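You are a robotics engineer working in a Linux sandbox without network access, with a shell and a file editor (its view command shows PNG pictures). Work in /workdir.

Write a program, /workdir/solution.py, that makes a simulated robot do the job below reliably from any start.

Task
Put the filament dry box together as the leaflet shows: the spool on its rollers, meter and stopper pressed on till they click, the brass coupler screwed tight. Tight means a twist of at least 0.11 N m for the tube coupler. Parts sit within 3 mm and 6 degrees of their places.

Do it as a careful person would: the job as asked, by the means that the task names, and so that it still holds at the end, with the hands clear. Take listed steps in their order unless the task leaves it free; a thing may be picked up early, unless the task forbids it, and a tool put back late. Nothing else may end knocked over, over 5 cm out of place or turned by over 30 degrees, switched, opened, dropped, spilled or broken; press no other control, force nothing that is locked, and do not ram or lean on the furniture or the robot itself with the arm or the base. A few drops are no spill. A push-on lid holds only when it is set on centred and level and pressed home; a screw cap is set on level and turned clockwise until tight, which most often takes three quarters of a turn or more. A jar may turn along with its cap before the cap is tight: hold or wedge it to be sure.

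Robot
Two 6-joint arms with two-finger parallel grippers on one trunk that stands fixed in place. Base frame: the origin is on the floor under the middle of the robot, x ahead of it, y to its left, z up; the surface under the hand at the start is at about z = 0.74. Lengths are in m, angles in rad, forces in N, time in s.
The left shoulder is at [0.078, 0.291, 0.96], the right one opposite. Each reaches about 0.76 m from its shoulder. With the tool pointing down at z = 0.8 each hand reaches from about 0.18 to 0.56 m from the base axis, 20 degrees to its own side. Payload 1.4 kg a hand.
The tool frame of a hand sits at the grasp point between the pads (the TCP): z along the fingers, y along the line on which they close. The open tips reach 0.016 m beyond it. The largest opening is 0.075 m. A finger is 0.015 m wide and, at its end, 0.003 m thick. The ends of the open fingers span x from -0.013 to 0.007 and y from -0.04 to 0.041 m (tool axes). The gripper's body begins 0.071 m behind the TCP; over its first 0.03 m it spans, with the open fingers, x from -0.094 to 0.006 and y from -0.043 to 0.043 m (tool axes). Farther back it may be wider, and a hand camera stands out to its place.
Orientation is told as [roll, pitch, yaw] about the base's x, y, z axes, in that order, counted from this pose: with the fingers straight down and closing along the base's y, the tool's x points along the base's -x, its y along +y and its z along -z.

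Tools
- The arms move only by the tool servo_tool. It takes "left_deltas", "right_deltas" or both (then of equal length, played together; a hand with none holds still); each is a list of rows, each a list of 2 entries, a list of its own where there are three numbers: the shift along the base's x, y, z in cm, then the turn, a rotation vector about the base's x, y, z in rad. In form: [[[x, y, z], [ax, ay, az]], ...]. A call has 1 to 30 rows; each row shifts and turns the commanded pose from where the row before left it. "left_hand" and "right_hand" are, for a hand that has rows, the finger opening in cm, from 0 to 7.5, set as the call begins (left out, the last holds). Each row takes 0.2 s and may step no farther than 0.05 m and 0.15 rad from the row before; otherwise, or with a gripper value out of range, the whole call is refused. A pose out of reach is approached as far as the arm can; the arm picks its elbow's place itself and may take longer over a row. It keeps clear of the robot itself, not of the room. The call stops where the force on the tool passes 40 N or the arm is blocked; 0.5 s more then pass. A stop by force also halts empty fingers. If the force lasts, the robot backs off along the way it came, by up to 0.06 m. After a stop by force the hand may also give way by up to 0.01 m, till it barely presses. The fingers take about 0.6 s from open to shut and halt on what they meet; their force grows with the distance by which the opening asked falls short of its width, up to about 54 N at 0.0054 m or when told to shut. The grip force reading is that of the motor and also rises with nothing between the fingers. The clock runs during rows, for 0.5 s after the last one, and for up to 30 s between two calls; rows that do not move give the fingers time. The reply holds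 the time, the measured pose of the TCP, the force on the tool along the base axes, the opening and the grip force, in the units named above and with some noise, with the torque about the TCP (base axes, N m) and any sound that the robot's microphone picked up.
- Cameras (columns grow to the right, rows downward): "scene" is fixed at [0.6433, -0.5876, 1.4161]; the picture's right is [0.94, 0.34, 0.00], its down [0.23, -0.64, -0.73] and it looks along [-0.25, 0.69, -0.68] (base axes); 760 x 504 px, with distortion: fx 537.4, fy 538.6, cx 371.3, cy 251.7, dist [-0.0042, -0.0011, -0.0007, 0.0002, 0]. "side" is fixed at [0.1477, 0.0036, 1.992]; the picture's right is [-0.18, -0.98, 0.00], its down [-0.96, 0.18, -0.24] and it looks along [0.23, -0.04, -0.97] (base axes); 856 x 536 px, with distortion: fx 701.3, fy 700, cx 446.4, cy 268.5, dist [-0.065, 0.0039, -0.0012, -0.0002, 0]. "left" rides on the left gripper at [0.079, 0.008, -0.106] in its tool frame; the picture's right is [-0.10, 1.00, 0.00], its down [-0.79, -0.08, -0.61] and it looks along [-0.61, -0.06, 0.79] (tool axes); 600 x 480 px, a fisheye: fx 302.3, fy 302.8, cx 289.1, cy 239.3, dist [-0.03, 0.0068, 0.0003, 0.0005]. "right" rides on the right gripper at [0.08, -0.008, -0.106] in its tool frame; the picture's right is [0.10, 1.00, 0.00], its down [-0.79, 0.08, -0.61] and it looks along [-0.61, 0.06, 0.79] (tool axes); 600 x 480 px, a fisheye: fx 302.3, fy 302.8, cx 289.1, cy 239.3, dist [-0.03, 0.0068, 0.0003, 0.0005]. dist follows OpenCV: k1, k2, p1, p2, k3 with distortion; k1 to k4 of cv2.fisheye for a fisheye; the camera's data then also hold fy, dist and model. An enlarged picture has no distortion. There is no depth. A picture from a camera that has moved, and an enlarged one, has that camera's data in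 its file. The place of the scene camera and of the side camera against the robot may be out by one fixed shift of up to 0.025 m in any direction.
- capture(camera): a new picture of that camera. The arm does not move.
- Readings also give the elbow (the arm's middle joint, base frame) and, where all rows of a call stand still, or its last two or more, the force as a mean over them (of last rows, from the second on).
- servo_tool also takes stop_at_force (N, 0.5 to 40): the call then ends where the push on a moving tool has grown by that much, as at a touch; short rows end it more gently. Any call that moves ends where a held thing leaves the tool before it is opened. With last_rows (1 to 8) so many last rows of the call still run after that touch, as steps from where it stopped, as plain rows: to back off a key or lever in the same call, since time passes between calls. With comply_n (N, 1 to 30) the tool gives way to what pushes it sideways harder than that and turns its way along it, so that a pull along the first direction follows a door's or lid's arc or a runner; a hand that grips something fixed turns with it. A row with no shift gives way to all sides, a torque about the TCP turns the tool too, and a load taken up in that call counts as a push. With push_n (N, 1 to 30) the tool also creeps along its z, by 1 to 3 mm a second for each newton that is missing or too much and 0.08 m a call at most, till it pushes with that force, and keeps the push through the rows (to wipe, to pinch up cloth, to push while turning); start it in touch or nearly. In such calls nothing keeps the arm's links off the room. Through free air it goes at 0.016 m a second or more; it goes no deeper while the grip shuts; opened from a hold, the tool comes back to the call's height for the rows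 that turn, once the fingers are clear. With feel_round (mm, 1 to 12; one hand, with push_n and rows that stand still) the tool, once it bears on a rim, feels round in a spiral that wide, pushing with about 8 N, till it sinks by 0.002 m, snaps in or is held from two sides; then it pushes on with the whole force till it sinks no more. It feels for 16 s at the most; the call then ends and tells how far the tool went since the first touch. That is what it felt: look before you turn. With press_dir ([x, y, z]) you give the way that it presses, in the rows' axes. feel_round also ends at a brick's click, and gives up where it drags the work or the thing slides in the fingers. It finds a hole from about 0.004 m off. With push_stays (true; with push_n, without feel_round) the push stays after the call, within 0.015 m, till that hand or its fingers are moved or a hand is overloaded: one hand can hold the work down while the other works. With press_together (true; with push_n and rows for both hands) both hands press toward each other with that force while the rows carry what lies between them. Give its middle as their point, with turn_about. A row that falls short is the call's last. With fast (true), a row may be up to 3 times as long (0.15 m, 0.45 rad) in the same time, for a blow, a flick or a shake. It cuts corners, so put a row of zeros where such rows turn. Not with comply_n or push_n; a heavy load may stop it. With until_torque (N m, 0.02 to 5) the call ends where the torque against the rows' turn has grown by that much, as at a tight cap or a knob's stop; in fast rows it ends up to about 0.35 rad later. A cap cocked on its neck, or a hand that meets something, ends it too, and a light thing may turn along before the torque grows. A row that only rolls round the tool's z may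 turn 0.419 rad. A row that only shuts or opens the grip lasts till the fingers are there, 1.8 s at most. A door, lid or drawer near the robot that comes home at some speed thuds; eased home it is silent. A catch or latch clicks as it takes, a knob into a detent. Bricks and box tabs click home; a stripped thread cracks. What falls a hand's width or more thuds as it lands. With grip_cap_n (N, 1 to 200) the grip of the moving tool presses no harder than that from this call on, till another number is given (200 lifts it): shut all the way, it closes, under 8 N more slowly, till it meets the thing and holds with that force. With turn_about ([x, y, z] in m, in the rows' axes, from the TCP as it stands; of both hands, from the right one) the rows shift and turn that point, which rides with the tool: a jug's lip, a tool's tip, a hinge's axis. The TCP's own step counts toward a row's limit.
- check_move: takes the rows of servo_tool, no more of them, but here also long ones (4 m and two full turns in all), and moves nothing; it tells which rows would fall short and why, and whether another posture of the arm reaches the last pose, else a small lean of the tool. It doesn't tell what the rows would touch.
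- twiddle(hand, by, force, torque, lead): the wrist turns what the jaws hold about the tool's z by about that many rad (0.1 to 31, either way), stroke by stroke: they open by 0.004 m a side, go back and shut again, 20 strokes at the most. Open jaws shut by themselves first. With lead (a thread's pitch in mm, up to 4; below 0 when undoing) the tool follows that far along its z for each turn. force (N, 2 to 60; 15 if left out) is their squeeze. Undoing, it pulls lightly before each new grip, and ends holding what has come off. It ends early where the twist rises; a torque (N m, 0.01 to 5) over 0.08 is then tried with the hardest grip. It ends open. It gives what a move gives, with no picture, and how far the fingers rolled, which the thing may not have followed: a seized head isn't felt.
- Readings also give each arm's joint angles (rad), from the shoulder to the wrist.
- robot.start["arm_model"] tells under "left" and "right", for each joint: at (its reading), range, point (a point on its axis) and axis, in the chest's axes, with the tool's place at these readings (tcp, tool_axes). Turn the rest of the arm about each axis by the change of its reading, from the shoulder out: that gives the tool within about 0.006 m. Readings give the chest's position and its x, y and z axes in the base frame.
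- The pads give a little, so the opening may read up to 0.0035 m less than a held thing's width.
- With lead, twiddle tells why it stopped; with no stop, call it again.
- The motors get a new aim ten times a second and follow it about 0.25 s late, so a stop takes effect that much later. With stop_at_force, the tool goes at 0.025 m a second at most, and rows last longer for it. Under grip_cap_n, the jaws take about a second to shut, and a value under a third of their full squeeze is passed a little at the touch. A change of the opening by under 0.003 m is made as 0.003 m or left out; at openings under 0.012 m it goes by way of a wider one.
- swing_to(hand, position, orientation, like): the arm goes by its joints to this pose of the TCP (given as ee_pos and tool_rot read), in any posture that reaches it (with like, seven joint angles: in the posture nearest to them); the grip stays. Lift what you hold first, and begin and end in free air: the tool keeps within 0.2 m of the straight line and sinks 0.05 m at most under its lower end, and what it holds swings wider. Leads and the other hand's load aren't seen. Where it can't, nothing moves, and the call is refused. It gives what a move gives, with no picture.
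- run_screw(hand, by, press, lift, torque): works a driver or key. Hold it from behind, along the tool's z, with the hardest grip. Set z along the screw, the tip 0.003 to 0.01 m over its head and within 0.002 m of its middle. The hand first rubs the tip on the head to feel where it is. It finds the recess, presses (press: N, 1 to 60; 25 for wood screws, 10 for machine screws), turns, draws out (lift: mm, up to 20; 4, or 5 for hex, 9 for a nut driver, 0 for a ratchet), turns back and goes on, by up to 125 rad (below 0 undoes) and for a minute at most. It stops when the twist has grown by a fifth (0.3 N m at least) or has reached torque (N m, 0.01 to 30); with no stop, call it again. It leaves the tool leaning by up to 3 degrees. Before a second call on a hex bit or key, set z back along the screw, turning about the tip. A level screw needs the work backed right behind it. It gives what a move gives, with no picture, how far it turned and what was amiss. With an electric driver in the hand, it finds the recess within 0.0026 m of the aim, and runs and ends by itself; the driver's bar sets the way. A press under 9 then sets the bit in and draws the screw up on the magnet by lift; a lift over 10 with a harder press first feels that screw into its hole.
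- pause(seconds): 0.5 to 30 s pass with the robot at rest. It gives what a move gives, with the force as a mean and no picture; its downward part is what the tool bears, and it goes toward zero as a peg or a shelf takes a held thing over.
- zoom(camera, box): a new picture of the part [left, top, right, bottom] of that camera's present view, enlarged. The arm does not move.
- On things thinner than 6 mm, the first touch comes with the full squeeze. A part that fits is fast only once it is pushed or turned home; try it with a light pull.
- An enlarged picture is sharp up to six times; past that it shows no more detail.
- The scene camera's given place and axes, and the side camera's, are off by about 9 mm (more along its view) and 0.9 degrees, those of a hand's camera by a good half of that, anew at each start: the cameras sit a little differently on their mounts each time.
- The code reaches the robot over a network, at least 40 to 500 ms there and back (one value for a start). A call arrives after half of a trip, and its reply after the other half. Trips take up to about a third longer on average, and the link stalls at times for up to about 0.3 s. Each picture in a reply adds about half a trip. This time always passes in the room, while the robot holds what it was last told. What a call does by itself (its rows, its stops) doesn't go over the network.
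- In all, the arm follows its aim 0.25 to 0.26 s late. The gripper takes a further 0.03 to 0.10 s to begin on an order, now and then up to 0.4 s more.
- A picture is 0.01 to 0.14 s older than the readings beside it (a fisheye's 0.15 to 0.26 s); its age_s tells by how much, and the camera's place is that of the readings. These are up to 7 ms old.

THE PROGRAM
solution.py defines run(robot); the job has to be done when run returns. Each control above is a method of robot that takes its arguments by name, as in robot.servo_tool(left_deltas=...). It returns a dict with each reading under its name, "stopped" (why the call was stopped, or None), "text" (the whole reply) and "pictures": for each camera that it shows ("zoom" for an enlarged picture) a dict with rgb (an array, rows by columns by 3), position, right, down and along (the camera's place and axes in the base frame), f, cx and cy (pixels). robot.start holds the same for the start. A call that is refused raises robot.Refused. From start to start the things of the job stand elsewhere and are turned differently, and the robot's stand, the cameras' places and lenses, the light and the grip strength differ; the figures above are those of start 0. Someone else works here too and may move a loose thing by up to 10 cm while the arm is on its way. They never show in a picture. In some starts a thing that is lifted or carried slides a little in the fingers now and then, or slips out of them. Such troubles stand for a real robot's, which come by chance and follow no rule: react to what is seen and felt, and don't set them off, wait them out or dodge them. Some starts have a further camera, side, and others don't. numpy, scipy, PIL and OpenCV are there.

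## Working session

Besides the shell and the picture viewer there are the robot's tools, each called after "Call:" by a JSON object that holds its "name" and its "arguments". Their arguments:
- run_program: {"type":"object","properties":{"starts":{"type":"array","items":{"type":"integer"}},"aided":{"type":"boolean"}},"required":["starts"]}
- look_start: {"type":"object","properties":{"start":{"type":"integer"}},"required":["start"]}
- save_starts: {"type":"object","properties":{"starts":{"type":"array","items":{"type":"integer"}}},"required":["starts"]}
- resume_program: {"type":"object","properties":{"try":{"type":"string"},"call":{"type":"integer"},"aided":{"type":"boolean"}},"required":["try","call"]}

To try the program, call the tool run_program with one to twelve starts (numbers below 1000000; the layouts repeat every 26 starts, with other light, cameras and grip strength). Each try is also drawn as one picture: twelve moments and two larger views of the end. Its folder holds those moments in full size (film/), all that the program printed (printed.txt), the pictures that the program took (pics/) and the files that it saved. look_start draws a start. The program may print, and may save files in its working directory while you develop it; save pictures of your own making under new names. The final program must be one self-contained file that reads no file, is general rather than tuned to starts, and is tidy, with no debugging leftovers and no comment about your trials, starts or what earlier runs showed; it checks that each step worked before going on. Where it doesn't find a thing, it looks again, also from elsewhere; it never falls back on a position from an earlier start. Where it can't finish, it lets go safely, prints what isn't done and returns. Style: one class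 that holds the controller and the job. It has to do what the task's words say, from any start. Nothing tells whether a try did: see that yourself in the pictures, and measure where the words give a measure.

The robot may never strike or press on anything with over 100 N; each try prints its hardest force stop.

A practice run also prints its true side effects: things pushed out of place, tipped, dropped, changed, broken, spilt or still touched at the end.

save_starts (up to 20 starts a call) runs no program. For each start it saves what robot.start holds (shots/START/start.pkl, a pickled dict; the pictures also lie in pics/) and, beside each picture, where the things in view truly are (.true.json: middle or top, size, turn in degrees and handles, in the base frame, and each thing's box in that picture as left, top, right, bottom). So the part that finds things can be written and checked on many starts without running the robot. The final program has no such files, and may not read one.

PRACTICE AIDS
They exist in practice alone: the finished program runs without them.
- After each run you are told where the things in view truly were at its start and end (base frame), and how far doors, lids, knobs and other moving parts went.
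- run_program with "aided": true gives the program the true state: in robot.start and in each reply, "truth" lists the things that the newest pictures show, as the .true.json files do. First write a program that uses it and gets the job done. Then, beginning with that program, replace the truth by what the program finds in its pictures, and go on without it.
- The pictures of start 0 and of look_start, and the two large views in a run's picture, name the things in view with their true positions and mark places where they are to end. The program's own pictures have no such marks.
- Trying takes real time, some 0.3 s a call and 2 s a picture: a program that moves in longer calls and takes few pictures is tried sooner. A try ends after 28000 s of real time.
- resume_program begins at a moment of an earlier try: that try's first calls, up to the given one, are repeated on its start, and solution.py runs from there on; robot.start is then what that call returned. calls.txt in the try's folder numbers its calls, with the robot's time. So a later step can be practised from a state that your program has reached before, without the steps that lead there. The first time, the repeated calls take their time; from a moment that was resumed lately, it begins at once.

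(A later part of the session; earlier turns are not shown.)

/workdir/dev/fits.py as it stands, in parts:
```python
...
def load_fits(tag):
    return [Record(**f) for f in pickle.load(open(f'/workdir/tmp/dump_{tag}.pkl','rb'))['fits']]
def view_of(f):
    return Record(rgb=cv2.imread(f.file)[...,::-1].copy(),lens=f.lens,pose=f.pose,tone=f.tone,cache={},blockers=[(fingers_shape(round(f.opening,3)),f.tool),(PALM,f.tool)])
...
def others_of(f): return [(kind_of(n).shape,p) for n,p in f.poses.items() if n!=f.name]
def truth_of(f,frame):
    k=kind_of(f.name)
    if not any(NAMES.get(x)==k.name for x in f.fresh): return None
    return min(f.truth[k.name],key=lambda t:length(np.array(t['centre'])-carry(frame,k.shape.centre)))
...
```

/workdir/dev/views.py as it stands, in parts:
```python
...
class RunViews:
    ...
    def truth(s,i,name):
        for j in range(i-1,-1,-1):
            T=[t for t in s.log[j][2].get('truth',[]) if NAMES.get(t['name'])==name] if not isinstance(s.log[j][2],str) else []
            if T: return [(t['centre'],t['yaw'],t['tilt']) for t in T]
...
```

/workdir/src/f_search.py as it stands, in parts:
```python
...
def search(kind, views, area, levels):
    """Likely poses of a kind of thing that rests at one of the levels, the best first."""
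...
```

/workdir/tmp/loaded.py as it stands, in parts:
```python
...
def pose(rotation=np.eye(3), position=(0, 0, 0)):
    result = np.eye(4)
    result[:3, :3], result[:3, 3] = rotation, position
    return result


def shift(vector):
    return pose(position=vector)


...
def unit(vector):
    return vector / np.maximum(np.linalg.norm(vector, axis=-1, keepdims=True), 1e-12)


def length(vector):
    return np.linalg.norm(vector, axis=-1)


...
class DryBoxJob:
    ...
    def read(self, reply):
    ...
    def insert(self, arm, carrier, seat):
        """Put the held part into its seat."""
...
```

```bash
cd /workdir; cat tmp/d19.out; cat > tmp/b1.py <<'EOF'
import sys; sys.path.insert(0,'/workdir/dev')
from fits import *
FS={tag:load_fits(tag) for tag in '029_15 029_17 029_18 029_24 029_20 030_19'.split()}
SEATZ=dict(stopper=(46,-22,150.7),meter=(-62,0,151),coupler=(76,16,152))
for name in('meter','stopper','coupler'):
    out=[]
    for tag,F in FS.items():
        for g,f in zip(F,F[1:]+F[:1]):
            if f.name=='hood' and g.by=='check_hold': g,f=f,g
            if g.name!='hood' or f.name!=name or g.support<.3 or abs(f.n-g.n)>1: continue
            t=truth_of(f,f.found); h=f.truth['hood'][0]
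            if not t: continue
            dz=(t['centre'][2]-h['centre'][2])*1000
            S=g.found@shift(np.array(SEATZ[name])*MM); 
            if length((S-f.found)[:2,3])>.004 or dz>78: continue
            v=view_of(f); r=fit(SHAPES[name],f.found,[v],[.006]*3+[.01]*3,(2,1,.7,.5,.5),800,others=others_of(f))
            d=r.pose[:3,3]-S[:3,3]; ray=S[:3,3]-v.pose[:3,3]
            out.append(f"{tag[-2:]}/{f.n}{'h' if f.held else ''} {length(ray)*1000:.0f} dz{dz:.0f} z{d[2]*1000:.1f} f{(d[:2]@unit(ray[:2]))*1000:.1f}")
    print(name,' | '.join(out))
EOF
python3 tmp/b1.py
```

```text
Traceback (most recent call last):
  File "/workdir/tmp/b1.py", line 3, in <module>
    FS={tag:load_fits(tag) for tag in '029_15 029_17 029_18 029_24 029_20 030_19'.split()}
            ~~~~~~~~~^^^^^
  File "/workdir/dev/fits.py", line 5, in load_fits
    return [Record(**f) for f in pickle.load(open(f'/workdir/tmp/dump_{tag}.pkl','rb'))['fits']]
                                             ~~~~^^^^^^^^^^^^^^^^^^^^^^^^^^^^^^^^^^^^^
FileNotFoundError: [Errno 2] No such file or directory: '/workdir/tmp/dump_030_19.pkl'
```

```bash
cd /workdir; ps aux | grep dump.py | head -2 | cut -c1-150; sleep 120; cat tmp/d19.out; python3 tmp/b1.py
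```

```text
agent     7622  0.0  0.0   4320  2644 ?        S    08:20   0:00 grep dump.py
19 446 255 791
meter 15/424h 155 dz69 z-1.3 f0.3 | 15/429 187 dz69 z-3.1 f0.8 | 15/432 197 dz69 z0.9 f0.3 | 15/445 195 dz68 z0.2 f0.1 | 15/682 168 dz68 z-0.8 f0.6 | 17/412h 156 dz77 z6.4 f-0.4 | 17/421h 149 dz69 z-0.8 f2.1 | 17/426 180 dz69 z-0.2 f0.8 | 17/428 189 dz69 z0.4 f1.3 | 17/437 188 dz68 z-0.6 f1.0 | 17/631 219 dz68 z-2.0 f1.1 | 18/408h 143 dz70 z-1.5 f1.9 | 18/413 177 dz69 z-2.2 f1.8 | 18/415 185 dz69 z-0.4 f0.9 | 18/427 182 dz68 z-1.5 f0.7 | 18/664 200 dz68 z0.7 f-0.0 | 24/509h 141 dz70 z-0.7 f2.2 | 24/514 181 dz69 z1.4 f-0.0 | 24/516 189 dz69 z1.0 f0.6 | 24/527 187 dz68 z-0.2 f0.3 | 19/413h 153 dz75 z4.0 f0.2 | 19/460h 153 dz74 z3.9 f0.1 | 19/477h 154 dz75 z4.2 f-0.3 | 19/495h 154 dz75 z4.2 f-0.5 | 19/535h 156 dz77 z8.6 f-2.7 | 19/538h 154 dz77 z9.0 f-0.4 | 19/543h 147 dz69 z0.5 f1.5 | 19/548 182 dz69 z0.0 f0.9 | 19/550 187 dz69 z-0.2 f1.2 | 19/564 187 dz68 z-1.0 f0.9 | 19/788 214 dz68 z0.2 f0.3
stopper 15/370h 146 dz75 z7.5 f-0.1 | 15/378h 141 dz69 z1.6 f0.4 | 15/383 178 dz69 z1.5 f0.2 | 15/385 188 dz69 z1.7 f-0.1 | 15/398 184 dz68 z0.9 f-0.5 | 15/681 192 dz68 z0.4 f0.0 | 17/356h 146 dz69 z1.3 f-1.3 | 17/361 179 dz69 z1.8 f-0.3 | 17/363 190 dz69 z1.2 f-0.0 | 17/374 187 dz68 z0.2 f-0.3 | 17/630 212 dz68 z-0.9 f-0.1 | 18/348h 143 dz74 z6.3 f0.8 | 18/361h 139 dz69 z1.5 f0.6 | 18/366 174 dz69 z1.7 f0.3 | 18/368 186 dz69 z1.6 f0.4 | 18/381 179 dz68 z1.0 f-0.4 | 18/663 215 dz68 z1.1 f0.0 | 24/359h 145 dz74 z6.1 f1.2 | 24/374h 142 dz69 z-4.3 f2.0 | 24/464h 140 dz69 z-5.6 f1.8 | 24/469 177 dz69 z1.1 f0.8 | 24/471 188 dz69 z1.4 f0.1 | 24/483 183 dz68 z0.4 f-0.2 | 20/502h 148 dz77 z10.8 f0.4 | 20/506h 147 dz76 z9.4 f1.1 | 20/512h 148 dz76 z10.1 f-0.5 | 20/517h 148 dz76 z9.5 f-0.6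 | 20/523h 148 dz77 z10.4 f-0.7 | 20/528h 148 dz76 z9.5 f-1.2 | 20/536h 149 dz77 z11.0 f-0.6 | 20/541h 148 dz76 z9.6 f-1.8 | 19/349h 153 dz69 z2.1 f-0.5 | 19/354 187 dz69 z2.9 f-0.5 | 19/356 198 dz69 z1.1 f0.2 | 19/366 194 dz68 z0.5 f-0.2 | 19/787 209 dz68 z1.0 f-0.1
coupler 15/465h 150 dz77 z8.9 f2.1 | 15/503h 145 dz72 z4.0 f0.1 | 15/510 181 dz72 z4.4 f-0.1 | 15/535 155 dz71 z3.3 f-1.0 | 15/555 178 dz71 z3.8 f-1.1 | 15/578 153 dz70 z2.7 f-1.3 | 15/600 174 dz70 z2.7 f-0.8 | 15/624 151 dz69 z1.6 f-1.1 | 15/683 206 dz69 z2.2 f-1.0 | 17/487h 145 dz72 z2.7 f0.2 | 17/520 179 dz71 z3.1 f-1.7 | 17/541 175 dz71 z1.4 f-1.4 | 17/564 173 dz70 z0.6 f-1.3 | 17/588 180 dz70 z0.6 f-1.4 | 17/632 234 dz69 z1.7 f-0.9 | 18/442h 145 dz72 z4.2 f0.4 | 18/449h 146 dz73 z5.7 f0.4 | 18/453h 149 dz77 z8.7 f0.4 | 18/463h 144 dz72 z3.9 f0.4 | 18/471 144 dz72 z4.0 f0.4 | 18/490 137 dz72 z2.8 f-0.3 | 18/511 138 dz71 z0.8 f-1.4 | 18/531 138 dz71 z0.2 f-0.9 | 18/551 139 dz70 z1.4 f-0.7 | 18/572 138 dz70 z1.5 f-1.2 | 18/594 140 dz70 z0.7 f-1.0 | 18/613 140 dz69 z0.1 f-0.6 | 18/665 229 dz69 z2.1 f-1.0 | 24/567h 147 dz77 z10.4 f-0.4 | 24/574h 147 dz77 z10.2 f-0.9 | 19/588h 150 dz72 z2.3 f1.1 | 19/597 186 dz72 z4.5 f-0.1 | 19/629 190 dz71 z4.6 f-1.2 | 19/662 184 dz71 z3.5 f-1.1 | 19/694 183 dz70 z2.9 f-1.1 | 19/725 184 dz70 z1.5 f-0.2 | 19/761 183 dz69 z0.9 f-0.4 | 19/781 186 dz69 z2.1 f-0.8 | 19/789 222 dz69 z1.8 f-0.6
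```

```bash
cd /workdir; python3 - <<'EOF'
import re,glob,numpy as np
for d in sorted(glob.glob('/workdir/runs/030_start*'))+sorted(glob.glob('/workdir/runs/029_start*'))+sorted(glob.glob('/workdir/runs/02[678]_start*')):
    out=[];k=0
    try: L=open(d+'/log.txt').read().split('\n')
    except: continue
    for l in L:
        if m:=re.search(r'TAKE (\w+)',l): name=m[1]; k+=1; j=0
        if m:=re.search(r'hold .*moved \[(.*?)\]',l):
            v=np.array([float(x) for x in m[1].split()]); j+=1
            if np.linalg.norm(v[:3])>(2.2 if '030' in d else 6): out.append(f'{k}:{name[:4]}#{j} {v[0]:.0f},{v[1]:.0f},{v[2]:.0f}/{np.linalg.norm(v[3:])/17.5:.0f}')
        if 'left the tool' in l: out.append(f'{k}:{name[:4]}#{j} OUT')
    print(d[14:],' | '.join(out[:9]))
EOF
```

```text
030_start11 
030_start19 3:cart#1 OUT | 4:cart#1 3,0,-0/0 | 7:hood#2 2,0,7/2 | 10:mete#22 1,-0,-2/1
030_start20 3:cart#1 -0,0,12/1 | 11:mete#1 OUT
030_start24 5:cart#1 6,-0,13/1
030_start25 9:mete#1 -2,0,0/3
030_start5 3:cart#1 6,-0,19/1 | 6:hood#2 -7,0,8/4 | 11:stop#12 OUT
030_start7 6:spoo#1 -2,1,5/8 | 6:spoo#2 -2,1,6/9
029_start11 8:hood#8 5,0,-5/2
029_start15 
029_start17 
029_start18 
029_start19 1:roll#0 OUT | 2:roll#1 OUT | 5:cart#0 OUT | 6:cart#0 OUT | 7:cart#1 -2,-0,12/1 | 8:cart#26 -2,-2,8/6 | 12:cart#17 -6,0,0/17 | 13:cart#3 -9,0,-6/24 | 13:cart#6 9,-0,1/18
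029_start20 11:stop#1 4,-0,-6/25
029_start24 11:coup#9 OUT
026_start10 
026_start5 4:cart#1 6,-0,10/1 | 11:coup#10 3,-0,-5/7
026_start6 5:cart#4 -8,-0,-1/15 | 6:spoo#1 -3,-1,6/10
026_start7 27:coup#2 OUT | 28:coup#2 OUT
027_start11 
027_start15 
027_start17 
027_start18 
027_start19 
027_start20 
028_start11 4:cart#0 OUT | 4:cart#0 OUT
028_start15 5:spoo#9 -4,-0,-8/11 | 5:spoo#10 -2,0,-7/9
028_start17 
028_start18 
028_start20 
028_start24 
```

```bash
cd /workdir; cat > dev/strokes.py <<'EOF'
import sys,re
for s in sys.argv[2:]:
    out=[]
    for l in open(f'/workdir/runs/{sys.argv[1]}_start{s}/log.txt'):
        if 'TAKE coupler' in l: out.append([])
        if m:=re.search(r'stroke (\d+) \[(.*?)\] F \[(.*?)\] T \[(.*?)\] (.*)',l):
            d=[float(x) for x in m[2].split()]; T=[float(x) for x in m[4].split()]; out[-1].append((-d[5]/17.45,T[2]/10,eval(m[5])))
    print(s,' | '.join(f'{sum(x[0] for x in o):.0f}deg/{len(o)} max{max(x[1] for x in o):.0f} hood{o[-1][2][-1][0]:.0f}' for o in out if o),'END',' '.join(f'{a:.0f}:{b:.0f}' for a,b,c in out[-1][-9:]))
EOF
python3 dev/strokes.py 030 11 19 24 25 7; sed -n '/^\[511 .*TAKE coupler/,/^\[601/p' runs/030_start11/log.txt | grep -vE "hold|refit hood|settle" | cut -c1-170 | tail -28
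```

```text
11 72deg/7 max9 hood92 | 60deg/6 max11 hood92 | 128deg/12 max10 hood91 | 123deg/11 max11 hood89 | 134deg/12 max13 hood86 | 119deg/11 max10 hood86 | 121deg/11 max12 hood86 | 126deg/11 max11 hood85 | 118deg/11 max13 hood85 | 103deg/14 max43 hood84 END 14:9 14:9 13:22 3:23 3:25 3:25 3:27 3:33 2:43
19 19deg/3 max6 hood104 | 204deg/17 max11 hood104 | 201deg/18 max11 hood104 | 201deg/17 max10 hood104 | 225deg/19 max9 hood104 | 228deg/23 max27 hood104 | 12deg/5 max39 hood104 END 1:21 3:17 2:21 3:33 2:39
24 45deg/5 max9 hood92 | 138deg/13 max9 hood91 | 139deg/13 max10 hood91 | 135deg/12 max11 hood91 | 142deg/12 max10 hood91 | 140deg/30 max25 hood91 | 136deg/12 max11 hood91 | 140deg/12 max11 hood91 | 66deg/12 max35 hood91 END 14:9 14:17 2:15 3:24 3:23 3:29 2:27 3:35 3:33
25 29deg/4 max7 hood-90 | 156deg/13 max12 hood-89 | 158deg/13 max11 hood-89 | 157deg/13 max11 hood-89 | 161deg/14 max12 hood-89 | 156deg/13 max12 hood-89 | 108deg/19 max27 hood-90 END 2:20 3:25 3:22 3:23 3:23 3:23 2:23 3:26 3:27
7 39deg/5 max10 hood93 | 163deg/14 max9 hood93 | 181deg/16 max12 hood93 | 180deg/15 max11 hood92 | 171deg/15 max11 hood92 | 174deg/15 max9 hood92 | 169deg/14 max23 hood92 | 10deg/4 max29 hood91 END 2:23 2:25 3:28 3:29
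[511 900s] TAKE coupler left cost 0.59 width 22 tilt 18 to hood
[514 912s]   refit coupler sup 0.63 seen 0.69 moved [-4.   1.  -0.8 34.7 -8.4 20.3]
[519 919s]   refit coupler sup 0.47 seen 0.69 moved [-0.4  0.2 -0.1 -8.3 -2.2 -8.4]
[566 992s]   dip: off [-0.3  1.   2.4] rim 9.0
[567 993s]   lower: off [-0.4  0.3 -1. ] F [-5.8  3.7 -1.4] 1 steps
[569 993s]   entered True [0.7 1.4] 1.0deg [([-76.4, -16.7, 163.5], 251.0, 0)]
[571 999s]   stroke 1 [  0.3  -0.7   0.1  -1.8  -0.9 -46.7] F [-4.5  3.4 -0.5] T [-220.   50.   90.] [(163.0, 0.909), (94.0, 0.837)]
[572 1000s]   stroke 1 [  0.3   0.9  -0.2   0.1   1.  -47.2] F [-5.5  2.4 -0.7] T [-30. -20.  60.] [(160.0, 0.909), (94.0, 0.837)]
[573 1002s]   stroke 5 [   0.7    0.7   -1.1   -1.2    1.9 -235.6] F [-5.7  2.1  4. ] T [-120.   40.   60.] [(147.0, 0.909), (94.0, 0.837)]
[574 1004s]   stroke 5 [   0.7    0.6   -0.1   -3.8   -1.9 -236.7] F [-5.3  2.3  4.1] T [-70. 140.  70.] [(133.0, 0.909), (94.0, 0.837)]
[575 1006s]   stroke 5 [   1.8    0.1    0.2   -6.9   -2.9 -236.4] F [-4.4  1.4  4.9] T [-10. 150.  70.] [(120.0, 0.909), (94.0, 0.837)]
[576 1008s]   stroke 5 [   1.9   -0.2   -0.1   -1.8   -0.3 -239.5] F [-6.1  2.2  3.6] T [-30.  50.  40.] [(106.0, 0.909), (94.0, 0.837)]
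[577 1010s]   MOVED hood to [547.   8. 837.] from [[541.0, 12.0, 837.0]]
[577 1010s]   stroke 5 [  11.4   -3.2    0.4  -14.8  -35.6 -213. ] F [-7.6  2.9  4.2] T [-120.  -80.   70.] [(95.0, 0.909), (92.0, 0.837)]
[581 1014s]   refit coupler sup 0.61 seen 0.52 moved [ -14.3    3.6   -2.4   -2.4   55.8 -251.9]
[581 1014s]   judge coupler seated [2.9 0.2] 1.4deg False 0.20 [([-75.3, -8.4, 166.5], 183.0, 3)]
[581 1014s] TAKE coupler left cost 5.32 width 22 tilt 47 to hood
[584 1024s]   refit coupler sup 0.61 seen 0.56 moved [-13.7  -1.4  -2.8  -3.6 -57.4  37.9]
[588 1028s]   refit coupler sup 0.39 seen 0.64 moved [ -2.6   0.5  -3.2 -14.7  42.    1.1]
[592 1035s]   stroke 1 [ -0.2  -0.4  -0.2  -3.9   1.1 -52.3] F [ 2.4 -3.5  5. ] T [40. 30. 90.] [(92.0, 0.909), (92.0, 0.837)]
[593 1036s]   stroke 1 [  0.1   0.5  -0.1  -0.2  -4.1 -48.1] F [ 2.8 -3.4  4.9] T [70. 10. 60.] [(90.0, 0.909), (92.0, 0.837)]
[594 1038s]   stroke 5 [  -0.9    2.5    0.4   -1.8    0.5 -235.1] F [ 1.6 -2.3  4.5] T [-110.  -90.   70.] [(76.0, 0.909), (92.0, 0.837)]
[595 1040s]   stroke 5 [  -0.2    2.5    0.4   -3.4   -4.3 -238.2] F [ 1.9 -2.3  4.2] T [-70.  40.  80.] [(63.0, 0.909), (92.0, 0.837)]
[596 1042s]   stroke 5 [   0.4    2.8    0.    -4.2   -0.3 -235.5] F [ 1.7 -1.5  4.2] T [-140.   20.  100.] [(50.0, 0.909), (92.0, 0.837)]
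[597 1044s]   stroke 5 [   1.3    2.8   -1.8   -5.2    6.5 -240.7] F [-5.6  2.   6. ] T [-50. -20. 110.] [(36.0, 0.909), (92.0, 0.837)]
```

```bash
cd /workdir; sed -n '/^\[567 .*TAKE coupler/,/^\[615/p' runs/030_start24/log.txt | grep -E "stroke" | cut -c1-150 | sed -E 's/ +/ /g'| awk 'NR%2==0'; echo; sed -n '/^\[573 .*TAKE coupler/,$p' runs/030_start25/log.txt | grep -E "stroke" | tail -14 | sed -E 's/ +/ /g'
```

```text
[583 1015s] stroke 1 [ -0.1 0.1 0. 0.4 0.3 -53.9] F [4.9 1.6 4.4] T [-10. 160. 70.] [(105.0, 0.907), (92.0, 0.838)]
[585 1020s] stroke 5 [ -2. 0.8 -0.1 -1.4 -2.9 -242.5] F [4.7 2. 2.8] T [-50. 60. 70.] [(76.0, 0.907), (92.0, 0.838)]
[587 1023s] stroke 1 [ -0. 0. 0.1 -0.6 2. -48.7] F [4.7 2.2 2.7] T [-10. 70. 130.] [(60.0, 0.908), (92.0, 0.838)]
[589 1026s] stroke 5 [ -1.9 2.1 -1.5 -3.9 -1.4 -246.4] F [-0.2 -1.9 6.8] T [ 20. 230. 130.] [(43.0, 0.908), (92.0, 0.838)]
[591 1030s] stroke 1 [ 0.2 0.5 0. 1.4 -1.5 -46.6] F [-2.1 -4.1 6. ] T [150. 210. 140.] [(26.0, 0.907), (92.0, 0.838)]
[593 1032s] stroke 1 [ 0.5 0.3 -0.1 -0.4 4.4 -50.3] F [-1.7 -3.6 5.9] T [120. 150. 200.] [(21.0, 0.907), (91.0, 0.837)]
[595 1035s] stroke 1 [ -0.1 0.1 0. -1.4 -6.4 -51.8] F [-1.6 -3.3 5.8] T [ 90. 190. 190.] [(15.0, 0.907), (91.0, 0.838)]
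[597 1037s] stroke 1 [ 0.1 0.4 0. -1.3 -0.2 -49.5] F [-2. -3.6 6.3] T [150. 160. 180.] [(10.0, 0.907), (91.0, 0.837)]
[599 1040s] stroke 1 [ -0. 0.4 0. -0.4 -0. -49.7] F [-1.6 -3.5 5.8] T [ 90. 170. 170.] [(4.0, 0.907), (91.0, 0.837)]
[601 1042s] stroke 1 [ -0.2 0.4 -0. -1.6 -2.7 -48.7] F [-1.6 -3.2 5.1] T [ 60. 170. 220.] [(-2.0, 0.907), (91.0, 0.838)]
[603 1045s] stroke 1 [ -0.2 0.1 0.1 -0.5 -0.7 -46.6] F [-1.1 -3. 4.9] T [ 90. 110. 200.] [(-7.0, 0.907), (91.0, 0.837)]
[605 1048s] stroke 1 [ -0.3 0.3 -0. -1.6 -1.3 -47.7] F [-1.5 -3.4 4.6] T [ 80. 130. 230.] [(-13.0, 0.907), (91.0, 0.838)]
[607 1050s] stroke 1 [ -0.7 0.5 0.1 -0.8 -2.7 -46.7] F [-1.6 -2.9 4.5] T [ 80. 100. 190.] [(-18.0, 0.907), (91.0, 0.838)]
[609 1053s] stroke 1 [ -0.2 0.3 0. -1. -1.3 -54.2] F [-1.4 -3.6 4.8] T [110. 100. 220.] [(-24.0, 0.907), (91.0, 0.838)]
[611 1056s] stroke 1 [ 0.4 -0.3 0. -0.1 0.5 -45. ] F [-1.4 -3.5 5. ] T [130. 70. 200.] [(-30.0, 0.907), (91.0, 0.838)]

[592 1049s] stroke 5 [ -2. 2.3 -0.1 -0.2 -3.5 -239.4] F [4.9 0.6 4.4] T [ 0. 240. 110.] [(-128.0, 0.907), (-89.0, 0.838)]
[593 1051s] stroke 5 [ -1.1 2.4 -2. -3. 0.8 -235.9] F [-1.5 -1.6 6.6] T [ 40. 210. 160.] [(-141.0, 0.907), (-90.0, 0.837)]
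[594 1052s] stroke 1 [ -0.1 0.7 -0.1 -1.5 -1.6 -48.2] F [-3.4 -2. 7.2] T [-30. 170. 190.] [(-144.0, 0.907), (-90.0, 0.837)]
[595 1053s] stroke 1 [ -0.2 0.5 0.1 -0.7 0.5 -46.2] F [-4. -2.1 7.1] T [-20. 150. 220.] [(-147.0, 0.907), (-90.0, 0.837)]
[596 1055s] stroke 1 [ -0. 0.3 -0.1 1.2 -1.6 -47.7] F [-3.5 -1.9 7. ] T [-80. 200. 240.] [(-149.0, 0.907), (-90.0, 0.837)]
[597 1056s] stroke 1 [ -0.1 0.5 -0. -1.3 -1.4 -41.6] F [-4.1 -1.6 7. ] T [-40. 150. 200.] [(-152.0, 0.907), (-90.0, 0.837)]
[598 1057s] stroke 1 [ -0.4 2. 0.1 -2.5 0.1 -53.5] F [-3.5 -1.9 7.2] T [ 60. 260. 250.] [(-155.0, 0.907), (-90.0, 0.837)]
[599 1058s] stroke 1 [ 0.1 0.3 -0. 0.6 0.2 -46.2] F [-4. -1.6 7.2] T [ 10. 120. 220.] [(-158.0, 0.907), (-90.0, 0.837)]
[600 1060s] stroke 1 [ -0. 0.8 -0. -1.5 -1.7 -48. ] F [-3.5 -1.8 7.2] T [-20. 230. 230.] [(-160.0, 0.907), (-90.0, 0.837)]
[601 1061s] stroke 1 [ 0.6 -1.4 -0.1 1.7 3. -44.7] F [-3.7 -2. 6.8] T [-70. 180. 230.] [(-163.0, 0.907), (-90.0, 0.837)]
[602 1062s] stroke 1 [ -0.3 2.6 0.1 -1.7 -2. -51.6] F [-3.7 -2.3 7.4] T [ 10. 240. 230.] [(-166.0, 0.907), (-90.0, 0.837)]
[603 1063s] stroke 1 [ -0. 0.3 0.1 -0.9 -0.6 -41.7] F [-3.3 -1.7 6.9] T [-10. 260. 230.] [(-168.0, 0.907), (-90.0, 0.837)]
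[604 1065s] stroke 1 [ 0.2 0.3 -0.2 -1.5 -1.9 -51.4] F [-3.2 -1.7 7. ] T [ 30. 270. 260.] [(-171.0, 0.907), (-90.0, 0.837)]
[605 1066s] stroke 1 [ 0.2 0.5 -0.1 1. -0.8 -50.7] F [-3.5 -1.9 7. ] T [ 0. 270. 270.] [(-174.0, 0.907), (-90.0, 0.837)]
```

```bash
cd /workdir; ls; wc -l src/*.py; cat src/j_job.py
```

```text
bak
dev
pics
runs
shots
solution.py
src
start0
states
tmp
   145 src/a_geometry.py
   253 src/b_fit.py
    81 src/c_models.py
   207 src/d_arms.py
   167 src/e_kinds.py
   174 src/f_search.py
   332 src/g_control.py
   222 src/h_survey.py
   312 src/i_hands.py
   257 src/j_job.py
  2150 total

    # ------------------------------------------------------------ the job

    def free_seats(self, thing):
        """The part's carrier, and the poses of those seats on it that no other part has taken."""
        name, seats = SEATS[thing.kind.name]
        carrier = self.things[name]
        taken = [other.pose[:3, 3] for other in self.things.values() if other.kind is thing.kind and other.carrier and other is not thing]
        return carrier, [seat for seat in carrier.pose @ seats if all(length(seat[:3, 3] - place) > 0.02 for place in taken)]

    def misfit(self, thing):
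        """How far a part is from the nearest of its free seats: aside, up or down, and turned."""
        poses = np.concatenate([seat @ thing.kind.turns for seat in self.free_seats(thing)[1]])
        centre = thing.kind.shape.centre
        offsets = carry_each(poses, centre[None])[:, 0] - carry(thing.pose, centre)
        angles = length(turn_of(poses @ inverse(thing.pose)))
        if len(thing.kind.turns) >= len(ROUND):
            angles = np.arccos(np.clip(poses[:, :3, 2] @ thing.pose[:3, 2], -1, 1))
        misfits = np.c_[length(offsets[:, :2]), np.abs(offsets[:, 2]), angles]
        return misfits[(misfits / thing.kind.leeway).max(1).argmin()]

    def is_seated(self, thing):
        """Whether a part seems to be in a seat; one that was so before is given more leeway."""
        return (self.misfit(thing) < thing.kind.leeway * (2 if thing.carrier else 1)).all()

    def judge(self, arm, thing):
        """From a picture of a part and its carrier together: "seated", "amiss" or "unseen"."""
        carrier, view = self.free_seats(thing)[0], self.close_up(arm, thing, 0.045)
        self.track(carrier, view)
        if not self.refit(thing, view):
            return "unseen"
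        if thing.name == "hood":
            self.orient(thing, [view])
        if not self.is_seated(thing):
            return "amiss"
        thing.carrier = carrier
        return "seated"

    def inspect(self, parts):
        """Judge some parts from above, from a second place those that don't seem seated, and note what is to be done.

        A part that is fast can't have shifted on its carrier: there it is the carrier that is looked for anew.
        """
        carrier, verdicts = self.free_seats(parts[-1])[0], {}
        model = carrier.kind.shape
        outline = carry(carrier.pose, block(*np.c_[model.low, model.high][:2], (model.high[2],)))
        for arm in self.nearest_first(carrier.pose):
            tops = [[*thing.pose[:2, 3], carry(thing.pose, thing.kind.shape.corners)[:, 2].max() + 0.005] for thing in parts]
            with contextlib.suppress(NoWay):
                self.choose(arm)
                self.vantage(arm, np.r_[tops, outline], np.ones(len(parts) + len(outline)), (0.2, 0.33))
                if self.track(carrier, self.close_up(arm, carrier)):
                    verdicts.update({thing.name: self.judge(arm, thing) for thing in parts})
            parts = [thing for thing in parts if verdicts.get(thing.name) != "seated"]
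            if not parts:
                return
        for thing in parts:
            if verdicts.get(thing.name) == "unseen":
                self.lost.append(thing)
            elif not verdicts or thing.fast or thing.turned > 0.3:
                self.lost.append(carrier)
            else:
                unseat(thing)

    def leave(self, arm, thing):
        """Take the hand off a part in its seat, and see how it lies."""
        self.release(arm)
        if self.judge(arm, thing) != "seated":
            self.inspect([thing])

    def insert(self, arm, carrier, seat):
        """Put the held part into its seat."""
        thing, kind = arm.held, arm.held.kind
        seat = inverse(carrier.pose) @ self.pose_for(arm, [carrier.pose @ seat], "seat")
        self.travel(arm, joints_for(arm, self.over(arm, carrier.pose @ seat, kind.looks[0])))
        for height in kind.looks[1:]:
            self.compare(arm, carrier, seat)
            arm.engaged = True
            self.glide(arm, self.over(arm, carrier.pose @ seat, height), 0.007)
        for _ in range(4):
            self.dip(arm, carrier, seat)
            self.lower(arm, carrier.pose @ seat)
            self.compare(arm, carrier, seat)
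            if self.entered(thing):
                return
            self.glide(arm, self.over(arm, carrier.pose @ seat, kind.looks[-1] + 0.003), 0.006)
        raise self.missing(carrier, f"doesn't take the {thing.name}")

    def entered(self, thing):
        """Whether a held part is so far in its seat that it can't miss it."""
        return (self.misfit(thing) < np.maximum(thing.kind.leeway, [5 * MM, min(0.6 * thing.kind.rim, 6.5 * MM), 10 * DEG])).all()

    def best_poke(self, thing):
        """The arm and the pose of the shut hand, from a part's top, in which pressing on it bends the arm least."""
        tools, options = shift(top_of(thing)) @ POKES, []
        for arm in self.arms:
            costs = self.effort(arm, tools, np.zeros(len(tools)), self.obstacles(thing), 0.005)
            for k in np.flatnonzero(np.isfinite(costs)):
                joints = joints_for(arm, tools[k])
                aim = joints + self.give(arm, joints, TIPS, -Z * PRESSING[-1])
                cost = costs[k] + 40 * length(between(tools[k], true_tool(arm, aim))[:3]) + 20 * max(0, 0.05 - joint_room(aim))
                options.append(Record(arm=arm, poke=POKES[k], cost=cost))
        if not options:
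            raise NoWay(f"no hand gets at the {thing.name} to press it")
        return cheapest(options)

    def press(self, thing):
        """Press a seated part home with the shut fingertips."""
        best = self.best_poke(thing)
        arm = best.arm
        self.choose(arm)
        self.travel(arm, joints_for(arm, shift(top_of(thing)) @ best.poke @ shift(-Z * STANDOFF)), 0)
        if self.judge(arm, thing) != "seated":
            return self.inspect([thing])
        arm.engaged, touch = True, shift(top_of(thing)) @ best.poke
        self.glide(arm, shift(Z * 0.007) @ touch, 0.008)
        self.settle(arm, shift(Z * 0.006) @ touch, TIPS, (1.2 * MM, 2.5 * MM, 0.05), 4)
        self.glide(arm, shift(-Z * 0.002) @ touch, 0.003, fine=True, free=False)
        self.bear_down(arm)
        thing.fast = "snap" in self.heard
        arm.mishaps += [arm.joints] * (not thing.fast)
        self.leave(arm, thing)

    def stroke(self, arm, steps):
        """Joint angles that turn the held coupler on clockwise by some steps, as far as there is room."""
        axis = shift(arm.held.pose[:3, 3])
        path = joints_for(arm, axis @ spins(Z, -np.arange(steps + 1) * SCREW_STEP) @ inverse(axis) @ true_tool(arm))
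        free = joint_room(path) > 0.02
        free[free] = arm_clearance(arm, path[free], hand_balls(arm.width + SPARE / 2), self.obstacles()) > -0.003
        return path[1:1 + np.append(free[1:], False).argmin()] - path[0] + arm.joints

    def screw(self, arm):
        """Turn the held coupler as far as the wrist goes, bearing on it lightly; returns whether it is tight.

        It goes step by step where the twist is not known to be low, so that the box isn't turned along.
        """
        thing, arm.load, twists = arm.held, -BEARING, []
        self.grip(arm, 0, grip_cap_n=HARD)
        for _ in range(60):
            wary = len(twists) < 2 or max(twists[-2:]) > RISING
            before, path = true_tool(arm), self.stroke(arm, 1 if wary else 5)
            if not len(path):
                break
            self.drive(arm, path, fine=wary and bool(twists), free=False)
            thing.turned -= between(before, true_tool(arm))[5] / (2 * np.pi)
            twists.append(arm.torque[2])
            if any(len(twists) >= steps and min(twists[-steps:]) > twist for twist, steps in TIGHT):
                return True
        return False

    def advance(self, thing):
        """Make the next move toward a part's being home."""
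        if thing.carrier and thing.name in PRESSED:
            return self.press(thing)
        if thing.name in SMALL and abs(thing.pose[2, 2]) < 0.7:
            self.study(thing)
        plan, self.heard = self.plan(thing), ""
        arm = plan.arm
        self.grasp(plan)
        if plan.carrier is self.board:
            self.lift(arm)
            return self.put_aside(arm, [self.board.pose @ plan.seat])
        if thing.carrier is None:
            self.lift(arm)
            self.insert(arm, plan.carrier, plan.seat)
        if thing.name == "coupler":
            thing.carrier = plan.carrier
            thing.fast = self.screw(arm)
        self.leave(arm, thing)
        if thing.turned > MOST_TURNS and not thing.fast:
            unseat(thing)

    def free_hands(self):
        """Let go of a part that is in its seat, and put any other aside."""
        for arm in self.arms:
            if arm.held is None:
                if arm.engaged:
                    self.release(arm)
            elif arm.held.carrier or self.entered(arm.held):
                self.leave(arm, arm.held)
            else:
                if arm.engaged:
                    self.lift(arm)
                try:
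                    self.put_aside(arm, self.places_aside(arm.held))
                except NoWay:
                    as_it_hangs = yawed(45, 360, spin(Y * np.pi) @ pose(arm.grasp[:3, :3]))
                    self.put_aside(arm, [shift(Z * 0.01) @ place for place in self.places_aside(arm.held, stands=as_it_hangs)])

    def clear_up(self):
        """Get the hands free and find what is lost."""
        self.free_hands()
        for name in dict.fromkeys(thing.name for thing in self.lost):
            thing = self.things[name]
            self.find(thing)
            self.lost = [other for other in self.lost if other is not thing]
            if name in PARTS and (self.misfit(thing)[:2] < 0.015).all():
                self.inspect([thing])
            else:
                unseat(thing)

    def install(self, thing):
        """Work on a part till it is home; a stroke that gets the coupler on doesn't count as an attempt."""
        attempts = 0
        while self.lost or not is_home(thing):
            if attempts == ATTEMPTS:
                raise Trouble(f"the {thing.name} could not be fitted")
            turned = thing.turned
            try:
                self.clear_up()
                if not self.lost and not is_home(thing):
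                    self.advance(thing)
            except Trouble as trouble:
                print(f"Trying again: {trouble}.")
                for arm in self.arms:
                    arm.mishaps += [arm.joints] * arm.engaged
            attempts += thing.turned < turned + 0.04

    def assemble(self):
        """Take the leaflet's steps in their order, checking the parts of each before they are covered."""
        for names in STEPS:
            parts = [self.things[name] for name in names]
            for _ in range(3):
                for thing in parts:
                    self.install(thing)
                self.inspect(parts)
                if not self.lost and all(map(is_home, parts)):
                    break
            if not all(map(is_home, parts)):
                raise Trouble("a part doesn't stay in its seat")

    def withdraw(self):
        """Leave nothing in the hands, and take them clear."""
        with contextlib.suppress(Trouble):
            self.free_hands()
        for arm in self.arms:
            with contextlib.suppress(Trouble):
                if arm.held is not None:
                    self.lower(arm, shift(Z * (TABLE - arm.held.pose[2, 3])) @ arm.held.pose)
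                    self.release(arm)
            with contextlib.suppress(Trouble):
                self.park(arm)

    def run(self):
        try:
            if not (self.survey() or self.survey()):
                raise Trouble("the base and its board were not found")
            self.assemble()
        except Trouble as trouble:
            print(f"Giving up: {trouble}.")
        self.withdraw()
        undone = [name for name in PARTS if name not in self.things or not is_home(self.things[name])]
        print("Not done: " + ", ".join(undone) + "." if undone else "The dry box is put together.")


def run(robot):
    DryBoxJob(robot).run()
```

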